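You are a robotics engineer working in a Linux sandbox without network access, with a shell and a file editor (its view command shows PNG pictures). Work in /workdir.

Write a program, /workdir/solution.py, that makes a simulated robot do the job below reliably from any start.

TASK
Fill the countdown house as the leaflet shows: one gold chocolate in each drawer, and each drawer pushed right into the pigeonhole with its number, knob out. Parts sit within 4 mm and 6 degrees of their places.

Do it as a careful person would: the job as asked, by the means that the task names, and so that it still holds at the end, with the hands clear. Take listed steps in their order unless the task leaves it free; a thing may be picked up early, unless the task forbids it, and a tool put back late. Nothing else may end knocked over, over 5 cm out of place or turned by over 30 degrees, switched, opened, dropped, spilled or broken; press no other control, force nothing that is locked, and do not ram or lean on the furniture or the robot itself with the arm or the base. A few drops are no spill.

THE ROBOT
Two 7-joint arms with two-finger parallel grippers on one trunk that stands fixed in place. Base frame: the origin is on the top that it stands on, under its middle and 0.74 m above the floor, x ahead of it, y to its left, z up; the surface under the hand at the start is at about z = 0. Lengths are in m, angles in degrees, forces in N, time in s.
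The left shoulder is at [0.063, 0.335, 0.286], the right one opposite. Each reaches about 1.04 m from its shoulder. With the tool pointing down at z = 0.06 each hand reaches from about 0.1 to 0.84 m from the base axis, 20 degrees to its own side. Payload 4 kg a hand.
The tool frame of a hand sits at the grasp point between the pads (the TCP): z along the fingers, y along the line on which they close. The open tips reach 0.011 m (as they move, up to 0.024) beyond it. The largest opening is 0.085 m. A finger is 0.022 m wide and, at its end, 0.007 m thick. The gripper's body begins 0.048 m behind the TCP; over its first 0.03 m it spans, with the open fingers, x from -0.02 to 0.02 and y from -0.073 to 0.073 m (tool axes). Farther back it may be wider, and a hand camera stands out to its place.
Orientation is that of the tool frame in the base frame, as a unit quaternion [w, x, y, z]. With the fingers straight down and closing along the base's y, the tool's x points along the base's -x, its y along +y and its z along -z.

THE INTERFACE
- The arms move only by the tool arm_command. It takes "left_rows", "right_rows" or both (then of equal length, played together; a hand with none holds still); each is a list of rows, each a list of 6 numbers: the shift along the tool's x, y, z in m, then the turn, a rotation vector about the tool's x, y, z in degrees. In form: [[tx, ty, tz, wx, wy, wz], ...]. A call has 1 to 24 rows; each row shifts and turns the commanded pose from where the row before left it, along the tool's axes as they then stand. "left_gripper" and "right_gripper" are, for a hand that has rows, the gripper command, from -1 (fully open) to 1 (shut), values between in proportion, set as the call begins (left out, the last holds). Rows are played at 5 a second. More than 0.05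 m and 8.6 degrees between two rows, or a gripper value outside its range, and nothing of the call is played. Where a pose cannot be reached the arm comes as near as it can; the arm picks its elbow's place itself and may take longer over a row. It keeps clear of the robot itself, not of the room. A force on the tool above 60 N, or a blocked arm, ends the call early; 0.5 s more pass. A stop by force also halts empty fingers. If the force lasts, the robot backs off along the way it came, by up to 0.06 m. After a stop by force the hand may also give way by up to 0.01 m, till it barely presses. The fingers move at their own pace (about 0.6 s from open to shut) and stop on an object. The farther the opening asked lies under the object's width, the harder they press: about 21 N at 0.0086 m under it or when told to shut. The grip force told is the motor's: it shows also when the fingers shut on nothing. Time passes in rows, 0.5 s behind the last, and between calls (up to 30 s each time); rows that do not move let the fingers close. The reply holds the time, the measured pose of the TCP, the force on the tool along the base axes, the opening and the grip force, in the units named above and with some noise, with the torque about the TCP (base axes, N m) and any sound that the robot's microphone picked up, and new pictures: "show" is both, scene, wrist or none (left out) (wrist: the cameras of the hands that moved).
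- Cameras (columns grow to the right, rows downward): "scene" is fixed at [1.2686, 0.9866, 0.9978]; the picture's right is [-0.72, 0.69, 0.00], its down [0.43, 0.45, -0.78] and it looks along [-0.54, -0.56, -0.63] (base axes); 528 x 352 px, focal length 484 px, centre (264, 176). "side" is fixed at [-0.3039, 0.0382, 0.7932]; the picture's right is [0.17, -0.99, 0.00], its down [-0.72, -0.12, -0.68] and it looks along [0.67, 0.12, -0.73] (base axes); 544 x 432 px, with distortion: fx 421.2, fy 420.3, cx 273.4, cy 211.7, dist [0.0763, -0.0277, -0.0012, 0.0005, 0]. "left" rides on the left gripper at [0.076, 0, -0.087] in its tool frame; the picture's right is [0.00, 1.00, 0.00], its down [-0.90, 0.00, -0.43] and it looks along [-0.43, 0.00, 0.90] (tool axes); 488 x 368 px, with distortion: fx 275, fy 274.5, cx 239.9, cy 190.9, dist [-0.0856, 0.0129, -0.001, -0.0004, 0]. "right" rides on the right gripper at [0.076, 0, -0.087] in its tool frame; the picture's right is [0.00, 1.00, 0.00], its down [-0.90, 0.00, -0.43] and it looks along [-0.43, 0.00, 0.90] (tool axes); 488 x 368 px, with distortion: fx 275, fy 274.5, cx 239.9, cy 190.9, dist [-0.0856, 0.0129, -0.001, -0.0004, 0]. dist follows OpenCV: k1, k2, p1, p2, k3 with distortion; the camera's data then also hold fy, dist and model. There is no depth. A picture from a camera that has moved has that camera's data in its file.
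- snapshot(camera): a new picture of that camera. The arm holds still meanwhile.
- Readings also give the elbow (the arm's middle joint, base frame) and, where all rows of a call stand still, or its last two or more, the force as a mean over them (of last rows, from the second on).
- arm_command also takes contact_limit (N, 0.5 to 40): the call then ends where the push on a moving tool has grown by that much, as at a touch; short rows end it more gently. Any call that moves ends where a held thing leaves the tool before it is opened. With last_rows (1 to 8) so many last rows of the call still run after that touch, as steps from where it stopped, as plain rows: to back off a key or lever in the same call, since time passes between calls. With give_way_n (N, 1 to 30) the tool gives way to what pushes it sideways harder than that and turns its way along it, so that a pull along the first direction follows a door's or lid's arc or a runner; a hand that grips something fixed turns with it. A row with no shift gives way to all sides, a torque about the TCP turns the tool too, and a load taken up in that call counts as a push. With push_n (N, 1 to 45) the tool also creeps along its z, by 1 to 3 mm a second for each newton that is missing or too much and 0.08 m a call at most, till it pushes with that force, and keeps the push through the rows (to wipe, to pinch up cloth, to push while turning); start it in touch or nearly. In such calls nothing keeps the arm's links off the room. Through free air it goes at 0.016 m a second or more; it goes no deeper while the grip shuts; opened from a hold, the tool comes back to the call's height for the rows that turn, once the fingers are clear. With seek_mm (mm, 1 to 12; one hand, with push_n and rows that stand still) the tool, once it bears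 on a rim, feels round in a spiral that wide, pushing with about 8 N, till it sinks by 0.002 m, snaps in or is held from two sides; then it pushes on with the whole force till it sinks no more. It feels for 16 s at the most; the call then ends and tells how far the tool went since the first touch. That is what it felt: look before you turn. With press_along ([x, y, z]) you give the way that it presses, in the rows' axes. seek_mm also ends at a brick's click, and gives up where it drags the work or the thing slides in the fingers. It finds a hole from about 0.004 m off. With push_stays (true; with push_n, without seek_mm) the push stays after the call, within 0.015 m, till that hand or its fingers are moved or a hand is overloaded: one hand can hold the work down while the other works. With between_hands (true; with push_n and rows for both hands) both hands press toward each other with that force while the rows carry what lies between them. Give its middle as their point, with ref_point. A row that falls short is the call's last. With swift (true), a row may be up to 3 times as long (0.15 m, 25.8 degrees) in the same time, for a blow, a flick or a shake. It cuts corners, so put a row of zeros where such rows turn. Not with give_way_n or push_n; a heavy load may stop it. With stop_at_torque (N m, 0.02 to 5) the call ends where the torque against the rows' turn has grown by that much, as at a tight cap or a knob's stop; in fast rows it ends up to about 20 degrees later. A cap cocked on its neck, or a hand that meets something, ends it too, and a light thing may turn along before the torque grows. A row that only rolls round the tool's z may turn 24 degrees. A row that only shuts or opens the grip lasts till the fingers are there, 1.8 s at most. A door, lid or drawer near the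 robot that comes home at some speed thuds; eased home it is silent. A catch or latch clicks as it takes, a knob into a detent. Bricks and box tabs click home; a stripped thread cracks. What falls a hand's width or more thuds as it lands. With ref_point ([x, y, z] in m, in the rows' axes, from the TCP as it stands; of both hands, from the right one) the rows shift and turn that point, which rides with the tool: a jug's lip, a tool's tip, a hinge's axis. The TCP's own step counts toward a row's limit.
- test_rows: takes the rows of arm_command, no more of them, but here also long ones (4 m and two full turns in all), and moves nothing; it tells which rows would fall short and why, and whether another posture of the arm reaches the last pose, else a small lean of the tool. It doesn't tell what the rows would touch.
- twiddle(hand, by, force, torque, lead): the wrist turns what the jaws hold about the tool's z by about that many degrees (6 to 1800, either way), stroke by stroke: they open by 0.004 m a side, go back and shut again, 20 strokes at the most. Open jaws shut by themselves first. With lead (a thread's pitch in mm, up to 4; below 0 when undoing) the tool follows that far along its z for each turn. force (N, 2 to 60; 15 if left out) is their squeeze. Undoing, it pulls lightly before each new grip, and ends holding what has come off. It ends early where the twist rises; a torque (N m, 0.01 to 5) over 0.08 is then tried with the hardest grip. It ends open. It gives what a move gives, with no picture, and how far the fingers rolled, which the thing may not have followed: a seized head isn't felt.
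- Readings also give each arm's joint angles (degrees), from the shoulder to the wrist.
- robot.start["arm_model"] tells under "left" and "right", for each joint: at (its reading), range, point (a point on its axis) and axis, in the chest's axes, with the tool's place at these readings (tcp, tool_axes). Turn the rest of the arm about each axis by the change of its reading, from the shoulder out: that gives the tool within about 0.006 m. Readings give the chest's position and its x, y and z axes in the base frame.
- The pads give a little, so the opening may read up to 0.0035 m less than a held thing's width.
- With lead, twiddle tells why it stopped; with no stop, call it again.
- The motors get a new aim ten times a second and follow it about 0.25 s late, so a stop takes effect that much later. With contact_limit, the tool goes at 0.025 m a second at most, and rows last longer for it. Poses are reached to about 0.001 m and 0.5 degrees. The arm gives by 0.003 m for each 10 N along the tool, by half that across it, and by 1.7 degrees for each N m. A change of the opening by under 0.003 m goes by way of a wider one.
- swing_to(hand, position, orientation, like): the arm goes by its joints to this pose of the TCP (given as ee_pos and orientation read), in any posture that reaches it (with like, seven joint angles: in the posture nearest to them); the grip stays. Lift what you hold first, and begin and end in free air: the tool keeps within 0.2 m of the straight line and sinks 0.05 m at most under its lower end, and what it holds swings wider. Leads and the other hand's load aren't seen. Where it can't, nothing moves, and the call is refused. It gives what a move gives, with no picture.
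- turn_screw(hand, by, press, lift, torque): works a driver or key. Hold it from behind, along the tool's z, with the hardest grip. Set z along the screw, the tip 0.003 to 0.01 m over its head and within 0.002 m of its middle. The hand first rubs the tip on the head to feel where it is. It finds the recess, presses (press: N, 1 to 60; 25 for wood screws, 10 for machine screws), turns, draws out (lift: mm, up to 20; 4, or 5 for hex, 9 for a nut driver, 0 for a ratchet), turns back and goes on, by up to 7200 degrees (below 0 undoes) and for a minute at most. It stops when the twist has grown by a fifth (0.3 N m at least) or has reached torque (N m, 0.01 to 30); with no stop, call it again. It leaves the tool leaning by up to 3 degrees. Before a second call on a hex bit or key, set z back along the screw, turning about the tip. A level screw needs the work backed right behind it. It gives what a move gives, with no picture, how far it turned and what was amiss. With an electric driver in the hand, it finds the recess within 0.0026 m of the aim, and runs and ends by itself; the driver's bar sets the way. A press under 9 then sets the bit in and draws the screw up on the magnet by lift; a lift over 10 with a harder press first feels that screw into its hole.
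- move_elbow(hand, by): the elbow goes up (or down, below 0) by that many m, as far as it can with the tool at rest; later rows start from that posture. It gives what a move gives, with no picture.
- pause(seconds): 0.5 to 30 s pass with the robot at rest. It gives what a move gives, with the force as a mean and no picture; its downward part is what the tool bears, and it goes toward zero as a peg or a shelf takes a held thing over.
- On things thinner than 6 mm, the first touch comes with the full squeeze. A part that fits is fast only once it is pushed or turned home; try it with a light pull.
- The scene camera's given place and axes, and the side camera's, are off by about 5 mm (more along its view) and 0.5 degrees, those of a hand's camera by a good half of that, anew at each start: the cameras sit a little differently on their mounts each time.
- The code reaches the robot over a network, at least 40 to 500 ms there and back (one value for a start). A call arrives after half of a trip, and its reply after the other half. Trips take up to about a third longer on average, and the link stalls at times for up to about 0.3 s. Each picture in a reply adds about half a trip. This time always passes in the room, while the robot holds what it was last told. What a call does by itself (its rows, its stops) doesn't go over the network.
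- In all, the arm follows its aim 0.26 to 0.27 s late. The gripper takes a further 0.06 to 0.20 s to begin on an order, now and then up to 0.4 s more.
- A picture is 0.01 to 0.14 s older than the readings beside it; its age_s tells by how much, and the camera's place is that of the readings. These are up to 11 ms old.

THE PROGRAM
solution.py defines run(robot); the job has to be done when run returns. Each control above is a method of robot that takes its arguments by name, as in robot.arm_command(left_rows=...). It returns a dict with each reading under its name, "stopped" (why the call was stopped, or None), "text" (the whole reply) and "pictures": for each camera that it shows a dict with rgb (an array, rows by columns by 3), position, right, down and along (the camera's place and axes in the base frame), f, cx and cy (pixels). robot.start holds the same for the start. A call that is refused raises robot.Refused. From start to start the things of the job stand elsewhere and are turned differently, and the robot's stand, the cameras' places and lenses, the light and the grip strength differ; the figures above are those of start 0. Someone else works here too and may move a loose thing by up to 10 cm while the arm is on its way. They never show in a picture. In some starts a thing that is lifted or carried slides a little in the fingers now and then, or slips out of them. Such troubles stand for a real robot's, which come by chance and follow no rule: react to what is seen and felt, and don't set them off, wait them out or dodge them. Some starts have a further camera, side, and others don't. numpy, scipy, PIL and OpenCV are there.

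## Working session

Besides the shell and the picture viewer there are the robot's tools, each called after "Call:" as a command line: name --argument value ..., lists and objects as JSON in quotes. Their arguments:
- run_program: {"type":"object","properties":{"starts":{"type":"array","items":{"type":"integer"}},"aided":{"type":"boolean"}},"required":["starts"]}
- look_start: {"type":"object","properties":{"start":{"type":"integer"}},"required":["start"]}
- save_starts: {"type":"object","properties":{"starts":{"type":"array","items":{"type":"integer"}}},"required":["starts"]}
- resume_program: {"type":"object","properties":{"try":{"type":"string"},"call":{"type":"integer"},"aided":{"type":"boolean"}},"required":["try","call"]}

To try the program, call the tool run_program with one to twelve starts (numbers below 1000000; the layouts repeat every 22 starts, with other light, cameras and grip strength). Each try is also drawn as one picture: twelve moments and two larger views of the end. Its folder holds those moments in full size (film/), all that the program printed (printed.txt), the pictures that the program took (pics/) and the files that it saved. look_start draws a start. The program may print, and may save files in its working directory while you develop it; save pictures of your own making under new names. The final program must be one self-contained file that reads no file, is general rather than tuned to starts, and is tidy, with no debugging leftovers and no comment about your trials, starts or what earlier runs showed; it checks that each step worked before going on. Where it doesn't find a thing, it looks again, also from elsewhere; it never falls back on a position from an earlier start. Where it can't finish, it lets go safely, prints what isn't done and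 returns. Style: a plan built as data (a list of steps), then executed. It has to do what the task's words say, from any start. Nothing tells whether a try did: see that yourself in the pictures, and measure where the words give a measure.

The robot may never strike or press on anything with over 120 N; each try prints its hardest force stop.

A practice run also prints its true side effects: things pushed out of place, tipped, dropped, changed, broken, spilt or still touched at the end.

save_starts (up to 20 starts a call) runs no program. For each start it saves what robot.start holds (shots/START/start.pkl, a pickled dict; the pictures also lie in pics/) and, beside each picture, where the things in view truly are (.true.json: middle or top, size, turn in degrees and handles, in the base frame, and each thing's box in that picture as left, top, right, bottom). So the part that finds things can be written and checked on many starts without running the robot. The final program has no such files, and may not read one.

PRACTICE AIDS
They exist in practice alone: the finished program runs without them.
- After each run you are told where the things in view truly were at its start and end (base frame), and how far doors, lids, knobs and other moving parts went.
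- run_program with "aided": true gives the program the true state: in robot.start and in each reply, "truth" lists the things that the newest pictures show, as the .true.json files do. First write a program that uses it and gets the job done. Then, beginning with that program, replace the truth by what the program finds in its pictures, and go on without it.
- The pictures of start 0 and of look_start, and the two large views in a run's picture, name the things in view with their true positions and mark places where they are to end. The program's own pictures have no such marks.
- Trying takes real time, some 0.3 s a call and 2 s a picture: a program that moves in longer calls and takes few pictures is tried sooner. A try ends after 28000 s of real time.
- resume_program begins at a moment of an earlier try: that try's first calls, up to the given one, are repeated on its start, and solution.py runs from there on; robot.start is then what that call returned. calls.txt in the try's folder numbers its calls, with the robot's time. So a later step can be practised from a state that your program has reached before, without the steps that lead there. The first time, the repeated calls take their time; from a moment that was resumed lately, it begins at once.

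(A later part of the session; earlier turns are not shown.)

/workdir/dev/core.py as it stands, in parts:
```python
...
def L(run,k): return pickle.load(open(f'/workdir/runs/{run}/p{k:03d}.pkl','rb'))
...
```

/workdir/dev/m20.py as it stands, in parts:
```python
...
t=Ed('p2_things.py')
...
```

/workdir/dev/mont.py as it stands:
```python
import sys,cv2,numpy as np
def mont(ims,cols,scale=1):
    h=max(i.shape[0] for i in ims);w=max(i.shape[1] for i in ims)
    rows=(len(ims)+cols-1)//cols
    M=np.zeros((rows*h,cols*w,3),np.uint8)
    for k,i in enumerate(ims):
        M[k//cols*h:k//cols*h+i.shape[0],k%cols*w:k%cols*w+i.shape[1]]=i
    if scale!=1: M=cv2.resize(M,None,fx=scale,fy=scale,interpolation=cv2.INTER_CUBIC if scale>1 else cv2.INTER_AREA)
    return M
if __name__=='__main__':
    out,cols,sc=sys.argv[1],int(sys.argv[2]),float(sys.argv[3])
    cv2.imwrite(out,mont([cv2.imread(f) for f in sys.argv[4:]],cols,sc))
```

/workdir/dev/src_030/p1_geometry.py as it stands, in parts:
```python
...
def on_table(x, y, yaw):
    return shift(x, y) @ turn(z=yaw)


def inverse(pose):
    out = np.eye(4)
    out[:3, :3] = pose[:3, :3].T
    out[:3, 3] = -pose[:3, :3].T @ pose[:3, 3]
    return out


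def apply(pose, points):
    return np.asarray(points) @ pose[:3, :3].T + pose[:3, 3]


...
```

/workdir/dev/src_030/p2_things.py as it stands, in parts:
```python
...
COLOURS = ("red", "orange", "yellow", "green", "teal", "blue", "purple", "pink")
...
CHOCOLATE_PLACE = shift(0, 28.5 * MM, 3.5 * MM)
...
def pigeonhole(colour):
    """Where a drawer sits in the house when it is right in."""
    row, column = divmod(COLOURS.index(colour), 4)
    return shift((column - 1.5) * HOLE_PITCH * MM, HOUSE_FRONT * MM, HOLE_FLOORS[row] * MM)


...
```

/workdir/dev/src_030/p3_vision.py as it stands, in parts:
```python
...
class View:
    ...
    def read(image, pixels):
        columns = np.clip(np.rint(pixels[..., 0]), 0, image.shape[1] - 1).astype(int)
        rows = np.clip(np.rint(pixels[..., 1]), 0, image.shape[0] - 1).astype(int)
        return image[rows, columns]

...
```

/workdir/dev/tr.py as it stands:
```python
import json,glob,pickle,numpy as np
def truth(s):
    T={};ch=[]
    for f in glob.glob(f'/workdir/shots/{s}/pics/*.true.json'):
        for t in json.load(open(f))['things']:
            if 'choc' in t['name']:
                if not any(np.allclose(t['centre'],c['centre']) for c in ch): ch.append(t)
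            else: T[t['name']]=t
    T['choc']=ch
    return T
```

Call:
run_program --starts '[308,309,310,312,313,314,317,318,320,321]' --aided true

```text
start 308: the program ran to its end; ended at 1334 s after 496 calls; force stops 0; side effects: none; picture: runs/030_start308/film.png
truly, at the start (base frame, m): countdown house middle [0.389, 0.072, 0.109], turned -180.0 degrees; red little drawer middle [0.726, 0.199, 0.021], turned -177.0 degrees; gold chocolate middle [0.165, 0.187, 0.015], turned 169.0 degrees; orange little drawer middle [0.635, 0.337, 0.021], turned 175.0 degrees; gold chocolate middle [0.112, 0.197, 0.015], turned -151.0 degrees; yellow little drawer middle [0.448, 0.273, 0.021], turned 168.0 degrees; gold chocolate middle [0.059, 0.207, 0.015], turned -111.0 degrees; green little drawer middle [0.835, 0.338, 0.021], turned -145.0 degrees; gold chocolate middle [0.006, 0.217, 0.015], turned -71.0 degrees; teal little drawer middle [0.533, 0.32, 0.021], turned 180.0 degrees; gold chocolate middle [0.155, 0.132, 0.015], turned -31.0 degrees; blue little drawer middle [0.645, 0.202, 0.021], turned 167.0 degrees; gold chocolate middle [0.102, 0.142, 0.015], turned 9.0 degrees; purple little drawer middle [0.72, 0.341, 0.021], turned -174.0 degrees; gold chocolate middle [0.049, 0.152, 0.015], turned 49.0 degrees; pink little drawer middle [0.869, 0.182, 0.021], turned 166.0 degrees
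truly, at the end (base frame, m): countdown house middle [0.389, 0.072, 0.109], turned -180.0 degrees; red little drawer middle [0.476, 0.104, 0.107], turned -180.0 degrees; gold chocolate middle [0.476, 0.095, 0.101], turned 171.0 degrees; orange little drawer middle [0.418, 0.103, 0.107], turned -180.0 degrees; gold chocolate middle [0.36, 0.095, 0.101], turned -136.0 degrees; yellow little drawer middle [0.36, 0.103, 0.107], turned -180.0 degrees; gold chocolate middle [0.479, 0.094, 0.051], turned 132.0 degrees; green little drawer middle [0.302, 0.103, 0.107], turned 180.0 degrees; gold chocolate middle [0.302, 0.095, 0.051], turned -111.0 degrees; teal little drawer middle [0.476, 0.104, 0.057], turned -180.0 degrees; gold chocolate middle [0.416, 0.094, 0.101], turned -27.0 degrees; blue little drawer middle [0.418, 0.104, 0.057], turned -180.0 degrees; gold chocolate middle [0.301, 0.094, 0.101], turned 11.0 degrees; purple little drawer middle [0.36, 0.104, 0.057], turned -179.0 degrees; gold chocolate middle [0.417, 0.096, 0.051], turned 45.0 degrees; pink little drawer middle [0.302, 0.103, 0.057], turned -180.0 degrees
Setback in the step to have the orange drawer at hand: orange is no longer where it was

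start 309: the program ran to its end; ended at 1328 s after 489 calls; force stops 0; side effects: none; picture: runs/030_start309/film.png
truly, at the start (base frame, m): countdown house middle [0.224, -0.126, 0.109], turned 128.0 degrees; red little drawer middle [0.569, -0.312, 0.021], turned 138.0 degrees; gold chocolate middle [0.316, 0.136, 0.015], turned 125.0 degrees; orange little drawer middle [0.616, -0.12, 0.021], turned 132.0 degrees; gold chocolate middle [0.285, 0.18, 0.015], turned 165.0 degrees; yellow little drawer middle [0.454, -0.072, 0.021], turned 137.0 degrees; gold chocolate middle [0.253, 0.224, 0.015], turned -155.0 degrees; green little drawer middle [0.778, -0.282, 0.021], turned 131.0 degrees; gold chocolate middle [0.222, 0.268, 0.015], turned -115.0 degrees; teal little drawer middle [0.483, -0.17, 0.021], turned 134.0 degrees; gold chocolate middle [0.27, 0.103, 0.015], turned -75.0 degrees; blue little drawer middle [0.534, -0.241, 0.021], turned 127.0 degrees; gold chocolate middle [0.239, 0.147, 0.015], turned -35.0 degrees; purple little drawer middle [0.684, -0.18, 0.021], turned 127.0 degrees; gold chocolate middle [0.208, 0.191, 0.015], turned 5.0 degrees; pink little drawer middle [0.697, -0.393, 0.021], turned 114.0 degrees
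truly, at the end (base frame, m): countdown house middle [0.224, -0.126, 0.109], turned 128.0 degrees; red little drawer middle [0.301, -0.175, 0.107], turned 128.0 degrees; gold chocolate middle [0.259, -0.136, 0.101], turned 124.0 degrees; orange little drawer middle [0.266, -0.13, 0.107], turned 128.0 degrees; gold chocolate middle [0.188, -0.043, 0.101], turned 166.0 degrees; yellow little drawer middle [0.231, -0.084, 0.107], turned 128.0 degrees; gold chocolate middle [0.189, -0.043, 0.051], turned -156.0 degrees; green little drawer middle [0.195, -0.038, 0.107], turned 128.0 degrees; gold chocolate middle [0.259, -0.135, 0.051], turned -115.0 degrees; teal little drawer middle [0.301, -0.175, 0.057], turned 128.0 degrees; gold chocolate middle [0.294, -0.18, 0.101], turned -77.0 degrees; blue little drawer middle [0.267, -0.13, 0.057], turned 128.0 degrees; gold chocolate middle [0.223, -0.089, 0.101], turned -69.0 degrees; purple little drawer middle [0.231, -0.084, 0.057], turned 128.0 degrees; gold chocolate middle [0.294, -0.181, 0.051], turned -4.0 degrees; pink little drawer middle [0.195, -0.038, 0.057], turned 128.0 degrees
Setback in the step to put a chocolate into the teal drawer: stopped in row 22 (right hand): the held thing left the tool

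start 310: the program ran to its end; ended at 1219 s after 496 calls; force stops 0; side effects: none; picture: runs/030_start310/film.png
truly, at the start (base frame, m): countdown house middle [0.249, -0.138, 0.109], turned 126.0 degrees; red little drawer middle [0.548, -0.41, 0.021], turned 149.0 degrees; gold chocolate middle [0.315, 0.142, 0.015], turned 126.0 degrees; orange little drawer middle [0.615, -0.117, 0.021], turned 140.0 degrees; gold chocolate middle [0.284, 0.186, 0.015], turned 166.0 degrees; yellow little drawer middle [0.401, -0.056, 0.021], turned 104.0 degrees; gold chocolate middle [0.252, 0.23, 0.015], turned -154.0 degrees; green little drawer middle [0.735, -0.288, 0.021], turned 150.0 degrees; gold chocolate middle [0.22, 0.273, 0.015], turned -114.0 degrees; teal little drawer middle [0.512, -0.011, 0.021], turned 156.0 degrees; gold chocolate middle [0.27, 0.109, 0.015], turned -74.0 degrees; blue little drawer middle [0.518, -0.293, 0.021], turned 154.0 degrees; gold chocolate middle [0.238, 0.153, 0.015], turned -34.0 degrees; purple little drawer middle [0.648, -0.244, 0.021], turned 97.0 degrees; gold chocolate middle [0.207, 0.197, 0.015], turned 6.0 degrees; pink little drawer middle [0.622, -0.47, 0.021], turned 161.0 degrees
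truly, at the end (base frame, m): countdown house middle [0.249, -0.138, 0.109], turned 126.0 degrees; red little drawer middle [0.325, -0.19, 0.107], turned 126.0 degrees; gold chocolate middle [0.317, -0.195, 0.101], turned 126.0 degrees; orange little drawer middle [0.291, -0.142, 0.107], turned 126.0 degrees; gold chocolate middle [0.216, -0.054, 0.101], turned 169.0 degrees; yellow little drawer middle [0.257, -0.097, 0.107], turned 126.0 degrees; gold chocolate middle [0.318, -0.197, 0.051], turned 136.0 degrees; green little drawer middle [0.224, -0.05, 0.107], turned 126.0 degrees; gold chocolate middle [0.25, -0.102, 0.051], turned -117.0 degrees; teal little drawer middle [0.325, -0.189, 0.057], turned 126.0 degrees; gold chocolate middle [0.283, -0.146, 0.101], turned -76.0 degrees; blue little drawer middle [0.291, -0.143, 0.057], turned 126.0 degrees; gold chocolate middle [0.248, -0.1, 0.101], turned -10.0 degrees; purple little drawer middle [0.257, -0.095, 0.057], turned 126.0 degrees; gold chocolate middle [0.284, -0.147, 0.051], turned 43.0 degrees; pink little drawer middle [0.222, -0.048, 0.057], turned 126.0 degrees
Setback in the step to slide the orange drawer into its pigeonhole: orange has slid in the fingers
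Setback in the step to have the green drawer at hand: the grip on green failed

start 312: the program ran to its end; ended at 1436 s after 539 calls; force stops 0; side effects: none; picture: runs/030_start312/film.png
truly, at the start (base frame, m): countdown house middle [0.268, -0.162, 0.109], turned 147.0 degrees; red little drawer middle [0.451, -0.302, 0.021], turned 133.0 degrees; gold chocolate middle [0.404, 0.065, 0.015], turned 135.0 degrees; orange little drawer middle [0.597, -0.139, 0.021], turned 132.0 degrees; gold chocolate middle [0.366, 0.104, 0.015], turned 175.0 degrees; yellow little drawer middle [0.415, -0.074, 0.021], turned 146.0 degrees; gold chocolate middle [0.328, 0.142, 0.015], turned -145.0 degrees; green little drawer middle [0.758, -0.303, 0.021], turned 154.0 degrees; gold chocolate middle [0.29, 0.181, 0.015], turned -105.0 degrees; teal little drawer middle [0.521, -0.029, 0.021], turned 141.0 degrees; gold chocolate middle [0.364, 0.026, 0.015], turned -65.0 degrees; blue little drawer middle [0.56, -0.269, 0.021], turned 125.0 degrees; gold chocolate middle [0.326, 0.065, 0.015], turned -25.0 degrees; purple little drawer middle [0.71, -0.211, 0.021], turned 140.0 degrees; gold chocolate middle [0.288, 0.103, 0.015], turned 15.0 degrees; pink little drawer middle [0.576, -0.438, 0.021], turned 161.0 degrees
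truly, at the end (base frame, m): countdown house middle [0.268, -0.162, 0.109], turned 147.0 degrees; red little drawer middle [0.357, -0.183, 0.107], turned 147.0 degrees; gold chocolate middle [0.256, -0.128, 0.051], turned 14.0 degrees; orange little drawer middle [0.309, -0.152, 0.107], turned 147.0 degrees; gold chocolate middle [0.306, -0.161, 0.101], turned -170.0 degrees; yellow little drawer middle [0.26, -0.12, 0.107], turned 147.0 degrees; gold chocolate middle [0.352, -0.19, 0.051], turned -141.0 degrees; green little drawer middle [0.212, -0.088, 0.107], turned 147.0 degrees; gold chocolate middle [0.305, -0.159, 0.051], turned -108.0 degrees; teal little drawer middle [0.358, -0.184, 0.057], turned 147.0 degrees; gold chocolate middle [0.351, -0.191, 0.101], turned -51.0 degrees; blue little drawer middle [0.309, -0.152, 0.057], turned 147.0 degrees; gold chocolate middle [0.206, -0.095, 0.051], turned -24.0 degrees; purple little drawer middle [0.261, -0.12, 0.057], turned 147.0 degrees; gold chocolate middle [0.254, -0.125, 0.101], turned 13.0 degrees; pink little drawer middle [0.212, -0.088, 0.057], turned 146.0 degrees
Setback in the step to put a chocolate into the red drawer: chocolate 0 has left the fingers
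Setback in the step to put a chocolate into the orange drawer: stopped in row 1 (right hand): the held thing left the tool
Setback in the step to put a chocolate into the yellow drawer: the grip on chocolate 4 failed

start 313: the program ran to its end; ended at 1264 s after 482 calls; force stops 0; side effects: none; picture: runs/030_start313/film.png
truly, at the start (base frame, m): countdown house middle [0.222, -0.132, 0.109], turned 153.0 degrees; red little drawer middle [0.508, -0.397, 0.021], turned 160.0 degrees; gold chocolate middle [0.376, 0.104, 0.015], turned 141.0 degrees; orange little drawer middle [0.641, -0.131, 0.021], turned 128.0 degrees; gold chocolate middle [0.334, 0.139, 0.015], turned -179.0 degrees; yellow little drawer middle [0.436, -0.199, 0.021], turned 161.0 degrees; gold chocolate middle [0.292, 0.173, 0.015], turned -139.0 degrees; green little drawer middle [0.751, -0.269, 0.021], turned 128.0 degrees; gold chocolate middle [0.25, 0.207, 0.015], turned -99.0 degrees; teal little drawer middle [0.507, -0.007, 0.021], turned 146.0 degrees; gold chocolate middle [0.34, 0.061, 0.015], turned -59.0 degrees; blue little drawer middle [0.546, -0.211, 0.021], turned 138.0 degrees; gold chocolate middle [0.299, 0.095, 0.015], turned -19.0 degrees; purple little drawer middle [0.597, -0.313, 0.021], turned 117.0 degrees; gold chocolate middle [0.257, 0.129, 0.015], turned 21.0 degrees; pink little drawer middle [0.655, -0.421, 0.021], turned 112.0 degrees
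truly, at the end (base frame, m): countdown house middle [0.222, -0.132, 0.109], turned 153.0 degrees; red little drawer middle [0.313, -0.143, 0.107], turned 153.0 degrees; gold chocolate middle [0.257, -0.125, 0.101], turned 143.0 degrees; orange little drawer middle [0.262, -0.117, 0.107], turned 153.0 degrees; gold chocolate middle [0.256, -0.124, 0.051], turned 180.0 degrees; yellow little drawer middle [0.21, -0.09, 0.107], turned 153.0 degrees; gold chocolate middle [0.156, -0.071, 0.051], turned -141.0 degrees; green little drawer middle [0.16, -0.064, 0.107], turned 153.0 degrees; gold chocolate middle [0.155, -0.072, 0.101], turned -99.0 degrees; teal little drawer middle [0.314, -0.143, 0.057], turned 153.0 degrees; gold chocolate middle [0.309, -0.151, 0.101], turned -57.0 degrees; blue little drawer middle [0.262, -0.117, 0.057], turned 153.0 degrees; gold chocolate middle [0.31, -0.15, 0.051], turned -55.0 degrees; purple little drawer middle [0.211, -0.091, 0.057], turned 153.0 degrees; gold chocolate middle [0.206, -0.099, 0.051], turned 19.0 degrees; pink little drawer middle [0.16, -0.063, 0.057], turned 153.0 degrees
Setback in the step to have the orange drawer at hand: orange is no longer where it was

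start 314: the program ran to its end; ended at 1234 s after 477 calls; force stops 0; side effects: none; picture: runs/030_start314/film.png
truly, at the start (base frame, m): countdown house middle [0.242, -0.154, 0.109], turned 140.0 degrees; red little drawer middle [0.453, -0.306, 0.021], turned 176.0 degrees; gold chocolate middle [0.294, 0.161, 0.015], turned 147.0 degrees; orange little drawer middle [0.591, -0.146, 0.021], turned 129.0 degrees; gold chocolate middle [0.249, 0.19, 0.015], turned -173.0 degrees; yellow little drawer middle [0.434, -0.17, 0.021], turned 143.0 degrees; gold chocolate middle [0.204, 0.22, 0.015], turned -133.0 degrees; green little drawer middle [0.745, -0.26, 0.021], turned 115.0 degrees; gold chocolate middle [0.159, 0.25, 0.015], turned -93.0 degrees; teal little drawer middle [0.517, -0.035, 0.021], turned 107.0 degrees; gold chocolate middle [0.263, 0.114, 0.015], turned -53.0 degrees; blue little drawer middle [0.554, -0.255, 0.021], turned 137.0 degrees; gold chocolate middle [0.218, 0.143, 0.015], turned -13.0 degrees; purple little drawer middle [0.686, -0.201, 0.021], turned 130.0 degrees; gold chocolate middle [0.173, 0.173, 0.015], turned 27.0 degrees; pink little drawer middle [0.597, -0.47, 0.021], turned 126.0 degrees
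truly, at the end (base frame, m): countdown house middle [0.242, -0.154, 0.109], turned 140.0 degrees; red little drawer middle [0.327, -0.186, 0.107], turned 140.0 degrees; gold chocolate middle [0.278, -0.155, 0.101], turned 148.0 degrees; orange little drawer middle [0.284, -0.149, 0.107], turned 139.0 degrees; gold chocolate middle [0.191, -0.08, 0.101], turned -175.0 degrees; yellow little drawer middle [0.24, -0.111, 0.107], turned 139.0 degrees; gold chocolate middle [0.278, -0.155, 0.051], turned -134.0 degrees; green little drawer middle [0.196, -0.074, 0.107], turned 140.0 degrees; gold chocolate middle [0.191, -0.082, 0.051], turned -93.0 degrees; teal little drawer middle [0.328, -0.187, 0.057], turned 139.0 degrees; gold chocolate middle [0.322, -0.192, 0.101], turned -16.0 degrees; blue little drawer middle [0.284, -0.149, 0.057], turned 140.0 degrees; gold chocolate middle [0.234, -0.119, 0.101], turned -49.0 degrees; purple little drawer middle [0.239, -0.111, 0.057], turned 139.0 degrees; gold chocolate middle [0.322, -0.193, 0.051], turned 24.0 degrees; pink little drawer middle [0.195, -0.074, 0.057], turned 140.0 degrees
Setback in the step to have the pink drawer at hand: pink is no longer where it was

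start 317: the program ran to its end; ended at 1212 s after 456 calls; force stops 0; side effects: none; picture: runs/030_start317/film.png
truly, at the start (base frame, m): countdown house middle [0.227, -0.138, 0.109], turned 138.0 degrees; red little drawer middle [0.547, -0.359, 0.021], turned 141.0 degrees; gold chocolate middle [0.354, 0.08, 0.015], turned 142.0 degrees; orange little drawer middle [0.6, -0.143, 0.021], turned 149.0 degrees; gold chocolate middle [0.311, 0.113, 0.015], turned -178.0 degrees; yellow little drawer middle [0.435, -0.15, 0.021], turned 149.0 degrees; gold chocolate middle [0.269, 0.146, 0.015], turned -138.0 degrees; green little drawer middle [0.74, -0.244, 0.021], turned 134.0 degrees; gold chocolate middle [0.226, 0.18, 0.015], turned -98.0 degrees; teal little drawer middle [0.399, -0.041, 0.021], turned 128.0 degrees; gold chocolate middle [0.319, 0.036, 0.015], turned -58.0 degrees; blue little drawer middle [0.453, -0.26, 0.021], turned 125.0 degrees; gold chocolate middle [0.277, 0.069, 0.015], turned -18.0 degrees; purple little drawer middle [0.62, -0.233, 0.021], turned 134.0 degrees; gold chocolate middle [0.234, 0.102, 0.015], turned 22.0 degrees; pink little drawer middle [0.686, -0.412, 0.021], turned 132.0 degrees
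truly, at the end (base frame, m): countdown house middle [0.227, -0.138, 0.109], turned 138.0 degrees; red little drawer middle [0.312, -0.173, 0.107], turned 138.0 degrees; gold chocolate middle [0.261, -0.138, 0.101], turned 130.0 degrees; orange little drawer middle [0.269, -0.134, 0.107], turned 138.0 degrees; gold chocolate middle [0.177, -0.063, 0.101], turned -177.0 degrees; yellow little drawer middle [0.226, -0.095, 0.107], turned 138.0 degrees; gold chocolate middle [0.261, -0.142, 0.051], turned -124.0 degrees; green little drawer middle [0.183, -0.056, 0.107], turned 138.0 degrees; gold chocolate middle [0.221, -0.102, 0.051], turned -90.0 degrees; teal little drawer middle [0.313, -0.174, 0.057], turned 138.0 degrees; gold chocolate middle [0.304, -0.179, 0.101], turned -66.0 degrees; blue little drawer middle [0.269, -0.135, 0.057], turned 138.0 degrees; gold chocolate middle [0.22, -0.102, 0.101], turned -31.0 degrees; purple little drawer middle [0.226, -0.095, 0.057], turned 138.0 degrees; gold chocolate middle [0.306, -0.179, 0.051], turned 33.0 degrees; pink little drawer middle [0.183, -0.057, 0.057], turned 138.0 degrees
Setback in the step to put a chocolate into the purple drawer: the grip on chocolate 0 failed

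start 318: the program ran to its end; ended at 1406 s after 484 calls; force stops 0; side effects: none; picture: runs/030_start318/film.png
truly, at the start (base frame, m): countdown house middle [0.211, -0.152, 0.109], turned 157.0 degrees; red little drawer middle [0.588, -0.297, 0.021], turned 115.0 degrees; gold chocolate middle [0.357, 0.036, 0.015], turned 119.0 degrees; orange little drawer middle [0.619, -0.121, 0.021], turned 138.0 degrees; gold chocolate middle [0.331, 0.083, 0.015], turned 159.0 degrees; yellow little drawer middle [0.438, -0.329, 0.021], turned 110.0 degrees; gold chocolate middle [0.305, 0.131, 0.015], turned -161.0 degrees; green little drawer middle [0.76, -0.277, 0.021], turned 131.0 degrees; gold chocolate middle [0.279, 0.178, 0.015], turned -121.0 degrees; teal little drawer middle [0.507, -0.103, 0.021], turned 155.0 degrees; gold chocolate middle [0.308, 0.009, 0.015], turned -81.0 degrees; blue little drawer middle [0.517, -0.244, 0.021], turned 118.0 degrees; gold chocolate middle [0.282, 0.056, 0.015], turned -41.0 degrees; purple little drawer middle [0.66, -0.185, 0.021], turned 135.0 degrees; gold chocolate middle [0.256, 0.104, 0.015], turned -1.0 degrees; pink little drawer middle [0.573, -0.435, 0.021], turned 166.0 degrees
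truly, at the end (base frame, m): countdown house middle [0.211, -0.152, 0.109], turned 157.0 degrees; red little drawer middle [0.303, -0.157, 0.107], turned 157.0 degrees; gold chocolate middle [0.299, -0.165, 0.101], turned 116.0 degrees; orange little drawer middle [0.25, -0.134, 0.107], turned 156.0 degrees; gold chocolate middle [0.299, -0.165, 0.051], turned 91.0 degrees; yellow little drawer middle [0.197, -0.112, 0.107], turned 156.0 degrees; gold chocolate middle [0.245, -0.143, 0.051], turned -158.0 degrees; green little drawer middle [0.143, -0.089, 0.107], turned 157.0 degrees; gold chocolate middle [0.194, -0.121, 0.051], turned -122.0 degrees; teal little drawer middle [0.303, -0.157, 0.057], turned 157.0 degrees; gold chocolate middle [0.246, -0.143, 0.101], turned -87.0 degrees; blue little drawer middle [0.251, -0.135, 0.057], turned 157.0 degrees; gold chocolate middle [0.138, -0.097, 0.051], turned -41.0 degrees; purple little drawer middle [0.197, -0.112, 0.057], turned 157.0 degrees; gold chocolate middle [0.14, -0.097, 0.101], turned 70.0 degrees; pink little drawer middle [0.143, -0.089, 0.057], turned 157.0 degrees
Setback in the step to have the pink drawer at hand: pink is no longer where it was

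start 320: the program ran to its end; ended at 1264 s after 476 calls; force stops 0; side effects: none; picture: runs/030_start320/film.png
truly, at the start (base frame, m): countdown house middle [0.228, -0.125, 0.109], turned 149.0 degrees; red little drawer middle [0.599, -0.309, 0.021], turned 140.0 degrees; gold chocolate middle [0.343, 0.104, 0.015], turned 126.0 degrees; orange little drawer middle [0.605, -0.154, 0.021], turned 107.0 degrees; gold chocolate middle [0.311, 0.148, 0.015], turned 166.0 degrees; yellow little drawer middle [0.49, -0.181, 0.021], turned 135.0 degrees; gold chocolate middle [0.279, 0.191, 0.015], turned -154.0 degrees; green little drawer middle [0.751, -0.278, 0.021], turned 140.0 degrees; gold chocolate middle [0.247, 0.235, 0.015], turned -114.0 degrees; teal little drawer middle [0.443, -0.028, 0.021], turned 132.0 degrees; gold chocolate middle [0.298, 0.071, 0.015], turned -74.0 degrees; blue little drawer middle [0.548, -0.253, 0.021], turned 131.0 degrees; gold chocolate middle [0.266, 0.114, 0.015], turned -34.0 degrees; purple little drawer middle [0.69, -0.223, 0.021], turned 150.0 degrees; gold chocolate middle [0.234, 0.158, 0.015], turned 6.0 degrees; pink little drawer middle [0.677, -0.364, 0.021], turned 140.0 degrees
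truly, at the end (base frame, m): countdown house middle [0.228, -0.126, 0.109], turned 149.0 degrees; red little drawer middle [0.318, -0.143, 0.107], turned 149.0 degrees; gold chocolate middle [0.313, -0.15, 0.101], turned 159.0 degrees; orange little drawer middle [0.27, -0.114, 0.107], turned 149.0 degrees; gold chocolate middle [0.311, -0.152, 0.051], turned 179.0 degrees; yellow little drawer middle [0.218, -0.084, 0.107], turned 149.0 degrees; gold chocolate middle [0.212, -0.091, 0.051], turned -153.0 degrees; green little drawer middle [0.169, -0.055, 0.107], turned 149.0 degrees; gold chocolate middle [0.165, -0.062, 0.051], turned -112.0 degrees; teal little drawer middle [0.318, -0.143, 0.057], turned 149.0 degrees; gold chocolate middle [0.265, -0.122, 0.101], turned -39.0 degrees; blue little drawer middle [0.269, -0.114, 0.057], turned 149.0 degrees; gold chocolate middle [0.263, -0.12, 0.051], turned -35.0 degrees; purple little drawer middle [0.218, -0.084, 0.057], turned 149.0 degrees; gold chocolate middle [0.166, -0.064, 0.101], turned 8.0 degrees; pink little drawer middle [0.169, -0.054, 0.057], turned 149.0 degrees
Setback in the step to have the purple drawer at hand: the grip on purple failed

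start 321: the program ran to its end; ended at 1700 s after 652 calls; force stops 0; side effects: none; picture: runs/030_start321/film.png
truly, at the start (base frame, m): countdown house middle [0.244, 0.042, 0.109], turned 69.0 degrees; red little drawer middle [0.414, -0.332, 0.021], turned 88.0 degrees; gold chocolate middle [0.391, 0.278, 0.015], turned 95.0 degrees; orange little drawer middle [0.545, -0.241, 0.021], turned 95.0 degrees; gold chocolate middle [0.386, 0.332, 0.015], turned 135.0 degrees; yellow little drawer middle [0.424, -0.12, 0.021], turned 70.0 degrees; gold chocolate middle [0.381, 0.386, 0.015], turned 175.0 degrees; green little drawer middle [0.545, -0.412, 0.021], turned 75.0 degrees; gold chocolate middle [0.376, 0.439, 0.015], turned -145.0 degrees; teal little drawer middle [0.539, -0.022, 0.021], turned 67.0 degrees; gold chocolate middle [0.335, 0.273, 0.015], turned -105.0 degrees; blue little drawer middle [0.431, -0.244, 0.021], turned 63.0 degrees; gold chocolate middle [0.33, 0.327, 0.015], turned -65.0 degrees; purple little drawer middle [0.529, -0.321, 0.021], turned 92.0 degrees; gold chocolate middle [0.325, 0.38, 0.015], turned -25.0 degrees; pink little drawer middle [0.435, -0.436, 0.021], turned 96.0 degrees
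truly, at the end (base frame, m): countdown house middle [0.244, 0.042, 0.109], turned 69.0 degrees; red little drawer middle [0.242, -0.05, 0.107], turned 69.0 degrees; gold chocolate middle [0.235, -0.045, 0.101], turned 96.0 degrees; orange little drawer middle [0.263, 0.003, 0.107], turned 69.0 degrees; gold chocolate middle [0.276, 0.059, 0.101], turned 170.0 degrees; yellow little drawer middle [0.284, 0.057, 0.107], turned 69.0 degrees; gold chocolate middle [0.297, 0.115, 0.101], turned 173.0 degrees; green little drawer middle [0.305, 0.112, 0.107], turned 68.0 degrees; gold chocolate middle [0.233, -0.049, 0.051], turned -144.0 degrees; teal little drawer middle [0.242, -0.051, 0.057], turned 69.0 degrees; gold chocolate middle [0.253, 0.007, 0.101], turned -102.0 degrees; blue little drawer middle [0.263, 0.003, 0.057], turned 69.0 degrees; gold chocolate middle [0.253, 0.008, 0.051], turned -54.0 degrees; purple little drawer middle [0.284, 0.057, 0.057], turned 69.0 degrees; gold chocolate middle [0.275, 0.06, 0.051], turned 14.0 degrees; pink little drawer middle [0.305, 0.112, 0.057], turned 69.0 degrees
Setback in the step to slide the green drawer into its pigeonhole: stopped in row 13 (right hand): the held thing left the tool
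Setback in the step to slide the blue drawer into its pigeonhole: stopped in row 8 (right hand): the held thing left the tool
Setback in the step to slide the blue drawer into its pigeonhole: blue has slid in the fingers
```

```bash
cd /workdir; ls runs/030_start308 | grep -v pkl; ls runs/030_start308/film | head -30; python dev/fin.py 030
```

```text
calls.txt
film
film.png
log.txt
pics
printed.txt
solution.py
00_0s.png
01_38s.png
02_82s.png
03_134s.png
04_214s.png
05_306s.png
06_431s.png
07_600s.png
08_831s.png
09_977s.png
10_1150s.png
11_1334s.png
030_start308 
  @0s/v0: SURVEY 
  red@206s/v21: b b F S 
  orange@400s/v32: b [L172 v33 orange is no longer where it was] b b F S 
  yellow@540s/v44: b F S P 
  green@640s/v53: b b F S P 
  teal@777s/v65: b F C S 
  blue@885s/v73: b b F S 
  purple@1005s/v83: b b F S 
  pink@1128s/v95: b b b F S P 
  @1313s/v111: INSPECT
030_start309 
  @0s/v0: SURVEY 
  red@186s/v12: b b F S 
  orange@322s/v22: b b F S P 
  yellow@448s/v34: b b F S 
  green@587s/v44: b b F S 
  teal@720s/v54: b F [L439 v55 stopped in row 22 (right hand): the held thing left the tool] b F C p(0.9/12 ['0']) S 
  blue@860s/v65: b F C p(0.4/12 ['0']) S P 
  purple@984s/v76: b b F C p(1.0/12 []) S 
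  pink@1122s/v88: CHOC E(L751 8 0.0 true ['0']) b b F C p(0.7/12 ['0']) S 
  @1307s/v103: INSPECT
030_start310 
  @0s/v0: SURVEY 
  red@172s/v12: b b F S P 
  orange@306s/v24: b b F S [L230 v32 orange has slid in the fingers] b S 
  yellow@468s/v38: b F S P 
  green@557s/v47: b [L375 v48 the grip on green failed] b b F S 
  teal@696s/v60: b b F S 
  blue@816s/v70: b b F S P 
  purple@960s/v82: b b F S 
  pink@1078s/v94: b b F S P 
  @1200s/v107: INSPECT
030_start312 
  @0s/v0: SURVEY 
  red@191s/v13: b F [L76 v15 chocolate 0 has left the fingers] b F C p(0.4/12 ['0']) S P 
  orange@389s/v29: b F [L215 v31 stopped in row 1 (right hand): the held thing left the tool] b C p(0.8/12 ['0']) S P 
  yellow@542s/v40: b F [L310 v41 the grip on chocolate 4 failed] b F C p(0.8/12 ['0']) S 
  green@646s/v53: b b F C p(1.1/12 []) S 
  teal@784s/v65: b F C p(0.9/12 ['0']) S P 
  blue@901s/v77: b b F C p(1.1/12 ['0']) S 
  purple@1039s/v89: CHOC E(L745 8 0.0 true ['0']) b b F C p(0.8/12 ['0']) S 
  pink@1209s/v104: CHOC E(L864 9 0.0 true ['0']) b b F C p(0.6/12 ['0']) S 
  @1416s/v119: INSPECT
030_start313 
  @0s/v0: SURVEY 
  red@192s/v12: b b F S P 
  orange@337s/v25: b [L179 v26 orange is no longer where it was] b b F S 
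  yellow@490s/v37: b b F S P 
  green@638s/v51: b b F S 
  teal@768s/v63: b b F S 
  blue@866s/v73: b b F S 
  purple@996s/v84: b b F S P 
  pink@1125s/v96: b b F S 
  @1243s/v106: INSPECT
030_start314 
  @0s/v0: SURVEY 
  red@187s/v13: b b F S P 
  orange@326s/v28: b b F S 
  yellow@452s/v38: b b F S 
  green@579s/v48: b b F C p(-0.5/17 ['0']) S 
  teal@724s/v60: b b F S 
  blue@840s/v70: b b F S 
  purple@962s/v80: b b F S 
  pink@1073s/v90: b [L738 v91 pink is no longer where it was] b b F S 
  @1215s/v102: INSPECT
030_start317 
  @0s/v0: SURVEY 
  red@194s/v12: b F S P 
  orange@329s/v23: b F S P 
  yellow@457s/v32: b F S 
  green@547s/v42: b b F S P 
  teal@701s/v58: b F S 
  blue@775s/v65: b F C p(0.0/18 ['0']) S P 
  purple@904s/v77: b b F [L683 v81 the grip on chocolate 0 failed] b F S 
  pink@1056s/v90: b b F S 
  @1191s/v101: INSPECT
030_start318 
  @0s/v0: SURVEY 
  red@196s/v13: b b F S 
  orange@338s/v23: b b F S 
  yellow@476s/v33: b b F S 
  green@625s/v45: b b F S 
  teal@771s/v55: b b F S 
  blue@886s/v65: b b F S 
  purple@1004s/v75: b b F S P 
  pink@1151s/v87: CHOC E(L719 9 0.0 true ['0']) b [L726 v91 pink is no longer where it was] b b F S P 
  @1368s/v104: INSPECT
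030_start320 
  @0s/v0: SURVEY 
  red@194s/v12: b b F S 
  orange@334s/v23: b b F S 
  yellow@457s/v33: b b F S P 
  green@601s/v45: b b F S P 
  teal@745s/v59: b F C p(0.0/18 ['0']) S 
  blue@842s/v69: b b F S 
  purple@969s/v79: b [L665 v80 the grip on purple failed] b b F S 
  pink@1112s/v91: b b F S 
  @1241s/v101: INSPECT
030_start321 
  @0s/v0: SURVEY 
  red@187s/v12: b b F S P 
  orange@352s/v27: b b F C p(-0.1/18 ['0']) S P 
  yellow@500s/v42: b b F S 
  green@628s/v52: b b F S [L453 v59 stopped in row 13 (right hand): the held thing left the tool] FIND E(L476 3 0.0 true ['0']) b b C p(1.0/12 ['0']) S P 
  teal@918s/v75: b b F C p(1.8/12 ['0']) S 
  blue@1051s/v87: b b F C p(1.1/12 ['0']) C p(-0.1/18 ['0']) S [L774 v98 stopped in row 8 (right hand): the held thing left the tool] FIND E(L797 3 0.0 true ['0']) b C p(2.1/12 ['0']) S [L833 v107 blue has slid in the fingers] FIND E(L860 3 0.0 true ['0']) b S 
  purple@1409s/v117: b b F C p(0.9/12 ['0']) S 
  pink@1534s/v131: b b F C p(0.4/12 []) S P 
  @1679s/v147: INSPECT
```

```bash
cd /workdir; cat > dev/end.py <<'E'
"""usage: end.py run : true end state from the last aided view"""
import sys,glob,pickle,numpy as np
exec(open('/workdir/dev/core.py').read())
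for d in sorted(glob.glob(f'/workdir/runs/{sys.argv[1]}*')):
    T=pickle.load(open(sorted(glob.glob(d+'/p[0-9]*.pkl'))[-1],'rb'))['truth']
    h=[t for t in T if 'house' in t['name']][0];H=on_table(*h['centre'][:2],h['yaw'])
    out=[]
    for c in COLOURS:
        hole=H@pigeonhole(c)
        dr=[t for t in T if t['name'].startswith(c)]
        s=c[:3]+':'
        if dr:
            o=apply(inverse(hole),dr[0]['centre'])*1000-(0,19.5,21.5); s+='d(%.1f,%.1f)'%(o[0],o[1])
        ch=[(apply(inverse(hole@CHOCOLATE_PLACE),t['centre'])*1000,t['tilt']) for t in T if 'choc' in t['name']]
        for o,tl in ch:
            if np.abs(o[:2]).max()<25 and 0<o[2]<30: s+='c(%.1f,%.1f%s)'%(o[0],o[1],'' if tl<3 else ' TILT %d'%tl)
        out.append(s)
    print(d[14:],' '.join(out))
E
python dev/end.py 030
```

```text
030_start308 red:d(0.0,-1.0)c(0.0,-1.0) ora:d(0.0,0.0)c(2.0,0.0) yel:d(0.0,0.0)c(0.0,-1.0) gre:d(0.0,-0.0)c(1.0,-0.0) tea:d(0.0,-1.0)c(-3.0,0.0) blu:d(0.0,-1.0)c(1.0,-2.0) pur:d(0.0,-1.0) pin:d(0.0,-0.0)c(0.0,-1.0)
030_start309 red:d(1.0,0.5)c(1.4,0.1) ora:d(-0.0,0.4)c(-0.4,0.6) yel:d(-0.2,-0.4)c(0.8,0.0) gre:d(0.2,-0.3)c(0.6,-0.7) tea:d(1.0,0.5)c(0.6,0.7) blu:d(-0.6,-0.4)c(0.4,-0.0) pur:d(-0.2,-0.4) pin:d(0.2,-0.3)c(-0.0,-1.5)
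030_start310 red:d(0.3,0.1)c(0.9,0.5) ora:d(1.1,-0.6)c(2.5,-0.8) yel:d(-0.5,0.4)c(2.3,0.5) gre:d(-1.1,-0.5)c(0.4,-0.7) tea:d(1.1,-0.5)c(-1.3,0.9) blu:d(0.3,-0.0)c(1.1,-1.0) pur:d(1.1,-0.7)c(-0.5,0.0) pin:d(1.7,-0.1)
030_start312 red:d(0.9,0.1)c(1.6,1.1) ora:d(0.1,0.3)c(-2.3,0.5) yel:d(0.6,0.1)c(2.9,-1.4) gre:d(0.3,-0.6) tea:d(-0.5,0.4)c(1.3,-0.3) blu:d(0.1,0.3)c(-0.4,-0.7) pur:d(-0.3,-0.4)c(-0.4,0.0) pin:d(0.3,-0.6)c(1.5,-0.4)
030_start313 red:d(0.9,-0.5)c(0.9,-0.6) ora:d(0.2,-0.5)c(1.0,-0.1) yel:d(0.8,-1.0) gre:d(-0.9,-1.4)c(-0.1,-1.0) tea:d(0.0,-1.0)c(0.4,-1.9) blu:d(0.2,-0.5)c(2.3,-0.6) pur:d(-0.6,-0.5)c(0.2,-0.1) pin:d(-0.4,-2.3)c(-0.5,-2.4)
030_start314 red:d(1.3,0.9)c(1.3,-0.3) ora:d(0.0,0.2)c(0.8,-0.4) yel:d(0.2,-0.7)c(-0.4,0.3) gre:d(-0.3,-0.7)c(-0.4,-1.9) tea:d(-0.1,1.0)c(0.6,0.5) blu:d(0.0,0.2)c(0.8,-0.4) pur:d(0.9,-0.0) pin:d(0.4,-0.1)c(-1.7,-0.4)
030_start317 red:d(0.4,0.1)c(2.3,0.9) ora:d(0.5,-0.1)c(3.7,-0.8) yel:d(0.5,-0.3)c(0.3,-0.1) gre:d(0.6,-0.5)c(0.3,-0.3) tea:d(-1.0,0.2)c(0.9,-0.4) blu:d(-0.2,0.7)c(1.1,2.2) pur:d(0.5,-0.3)c(-0.5,-0.7) pin:d(-0.1,0.2)
030_start318 red:d(0.4,-0.3)c(0.9,-0.4) ora:d(0.1,-0.8)c(0.3,0.0) yel:d(-0.5,-0.3) gre:d(0.2,-0.4)c(-0.2,-0.9) tea:d(0.4,-0.3)c(0.9,-0.4) blu:d(-1.2,-0.3)c(1.2,0.4) pur:d(-0.5,-0.3)c(-1.2,0.1) pin:d(0.2,-0.4)c(1.7,-0.1)
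030_start320 red:d(1.1,-0.8)c(1.8,-1.2) ora:d(-0.8,-0.9)c(-0.7,-0.5) yel:d(1.2,0.1) gre:d(0.1,0.5)c(-1.9,0.8) tea:d(1.1,-0.8)c(2.5,1.5) blu:d(0.0,-0.4)c(2.1,-1.2) pur:d(1.2,0.1)c(2.7,0.2) pin:d(0.7,-0.3)c(-0.0,-0.4)
030_start321 red:d(0.4,-0.1)c(2.6,-0.8) ora:d(-0.6,-0.7)c(-0.5,1.1) yel:d(-0.7,-1.0)c(-1.7,-1.8) gre:d(0.2,-0.9)c(0.1,-1.3) tea:d(-0.5,-0.5)c(-1.9,-0.3) blu:d(-0.6,-0.7)c(0.5,1.4) pur:d(-0.7,-1.0)c(-1.1,-0.5) pin:d(0.2,-0.9)
```

```bash
cd /workdir; cat > dev/t56.py <<'E'
exec(open('/workdir/dev/core.py').read())
for run,k,nm,ln in (('030_start310',48,'green',375),('030_start320',80,'purple',665),('030_start312',41,'choc',310),('030_start317',81,'choc',683),('029_start209',47,'choc',361)):
    print(run)
    for j in (k-1,k,k+1):
        print('  ',j,[(np.round(np.array(t['centre'])*1000).tolist(),t['yaw']) for t in L(run,j)['truth'] if nm in t['name'] and t['centre'][2]<0.03])
    ls=open(f'/workdir/runs/{run}/log.txt').read().split('\n')
    print('\n'.join(l[:170] for l in ls[ln-7:ln]))
E
python dev/t56.py; grep -n "^filled\|^contents\|STEP put\|^release" runs/030_start317/log.txt | sed -n 1,14p
```

```text
030_start310
   47 [([735.0, -288.0, 21.0], 150.0)]
   48 [([735.0, -288.0, 21.0], 150.0)]
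   49 [([690.0, -327.0, 21.0], 156.0)]
          err [ 1.3 -0.  -0.5 -0.1  0.1 -0.1] 
  view 48 right
    580.3s cpu 51 right 4 [ 731.8 -294.3   41. ] [  21.   73.   62.   48.  -58.   82. -100.]  open 61.0 0N [0.6, 0.2, -0.7]  
          err [-1.9  0.8 -0.2 -0.1  0.1  0.3] 4
    581.6s cpu 51 right 2 [ 732.  -294.3   40.5] [  21.   73.   62.   48.  -58.   82. -100.]  open 41.5 0N [-0.1, 0.5, -0.5]  
    583.0s cpu 51 right 2 [ 731.9 -294.3   40.5] [  21.   73.   62.   48.  -58.   82. -100.]  open 61.4 0N [-0.9, 0.9, 0.4]  
SETBACK the grip on green failed
030_start320
   79 [([690.0, -223.0, 21.0], 150.0)]
   80 [([690.0, -223.0, 21.0], 150.0)]
   81 [([611.0, -168.0, 21.0], 154.0)]
          err [ 1.4 -2.5 -1.  -0.1  0.1 -0. ] 
  view 80 right
    993.8s cpu 65 right 4 [ 684.3 -229.7   39.6] [  10.   58.    3.   61.   -3.   60. -127.]  open 61.2 0N [1.4, 0.6, 0.7]  
          err [-0.1  1.7  1.2  0.3  0.   0. ] 4
    995.3s cpu 65 right 2 [ 684.3 -229.8   39.7] [  10.   58.    3.   61.   -3.   60. -127.]  open 41.4 0N [-0.8, 0.4, -0.7]  
    996.7s cpu 65 right 2 [ 684.3 -229.8   39.7] [  10.   58.    3.   61.   -3.   60. -127.]  open 61.2 0N [-0.9, 0.6, 0.9]  
SETBACK the grip on purple failed
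030_start312
   40 [([407.0, -269.0, 11.0], 16.0), ([328.0, 142.0, 15.0], -145.0), ([290.0, 181.0, 15.0], -105.0), ([326.0, 65.0, 15.0], -25.0), ([288.0, 103.0, 15.0], 15.0)]
   41 [([407.0, -269.0, 11.0], 16.0), ([328.0, 142.0, 15.0], -145.0), ([290.0, 181.0, 15.0], -105.0), ([326.0, 65.0, 15.0], -25.0), ([288.0, 103.0, 15.0], 15.0)]
   42 [([407.0, -269.0, 11.0], 16.0), ([328.0, 142.0, 15.0], -145.0), ([290.0, 181.0, 15.0], -105.0), ([365.0, 122.0, 15.0], -26.0), ([288.0, 103.0, 15.0], 15.0)]
          err [-1.  -0.  -0.7 -0.1 -0.2  0.1] 
  view 41 left
    556.6s cpu 104 left 4 [326.   64.4  35.9] [ 22.  40. -32. 119.  41.  32. 130.]  open 40.1 0N [-0.6, 0.1, -0.6]  
          err [ 0.3 -0.9 -0.9 -0.  -0.1  0.1] 4
    558.0s cpu 104 left 2 [326.1  64.3  36. ] [ 22.  40. -33. 118.  40.  33. 130.]  open 20.0 0N [-0.8, 0.4, -0.2]  
    559.5s cpu 104 left 2 [326.1  64.3  35.9] [ 22.  40. -33. 118.  40.  33. 130.]  open 39.7 0N [0.0, 0.2, 0.6]  
SETBACK the grip on chocolate 4 failed
030_start317
   80 [([226.0, 180.0, 15.0], -98.0)]
   81 [([226.0, 180.0, 15.0], -98.0)]
   82 [([245.0, 131.0, 15.0], -93.0)]
          err [ 0.4 -1.7 -0.5  0.   0.  -0.1] 
  view 81 right
    968.8s cpu 104 right 4 [227.1 180.4  35.1] [73. 48.  2. 87. -3. 45. 68.]  open 39.5 0N [0.5, -0.7, -0.1]  
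          err [-0.8  1.8 -0.1  0.   0.  -0.1] 4
    970.4s cpu 104 right 2 [227.1 180.4  35.2] [73. 48.  2. 87. -3. 45. 68.]  open 19.6 0N [0.5, 0.9, -0.3]  
    972.1s cpu 104 right 2 [227.1 180.5  35.2] [73. 48.  2. 87. -3. 45. 68.]  open 39.7 0N [-0.5, -0.6, 0.2]  
SETBACK the grip on chocolate 0 failed
029_start209
   46 [([454.0, -46.0, 15.0], 134.0), ([451.0, 8.0, 15.0], 174.0), ([447.0, 62.0, 15.0], -146.0), ([398.0, -50.0, 15.0], -66.0), ([395.0, 4.0, 15.0], -26.0)]
   47 [([454.0, -46.0, 15.0], 134.0), ([451.0, 8.0, 15.0], 174.0), ([447.0, 62.0, 15.0], -146.0), ([398.0, -50.0, 15.0], -66.0), ([395.0, 4.0, 15.0], -26.0)]
   48 [([426.0, -106.0, 15.0], 134.0), ([451.0, 8.0, 15.0], 174.0), ([447.0, 62.0, 15.0], -146.0), ([398.0, -50.0, 15.0], -66.0), ([395.0, 4.0, 15.0], -26.0)]
          err [-0.8  0.2 -0.5 -0.1  0.  -0.3] 
  view 47 right
    523.9s cpu 56 right 4 [456.3 -46.   37.2] [ 36.  44.   1.  98.  -1.  39. 109.]  open 40.1 0N [0.1, 0.6, -0.2]  
          err [-0.   0.3 -2.2  0.1 -0.1  0.1] 4
    525.3s cpu 56 right 2 [456.4 -46.   37.3] [ 36.  44.   1.  98.  -1.  39. 109.]  open 19.9 0N [-0.4, -0.2, 0.1]  
    526.8s cpu 56 right 2 [456.4 -46.   37.2] [ 36.  44.   1.  98.  -1.  39. 109.]  open 40.1 0N [-0.1, -0.3, -0.1]  
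SETBACK the grip on chocolate 5 failed
64:STEP put a chocolate into the red drawer
82:release [   0.8    1.2    6.6    0.    -0.3 -141.1]
90:filled [2. 0. 0.]
105:contents True 1.0 [2. 0.]
112:contents True 1.0 [2. 0.]
119:contents True 1.0 [2. 0.]
159:STEP put a chocolate into the orange drawer
178:release [   1.4   -0.4    6.5    0.     0.6 -148.3]
186:filled [ 2.5 -1.   0. ]
201:contents True 1.0 [ 2.5 -1. ]
208:contents True 1.0 [ 2.5 -1. ]
244:STEP put a chocolate into the yellow drawer
263:release [  -1.2    0.     6.9   -0.     0.5 -148.4]
271:filled [-0.5  0.   0. ]
```

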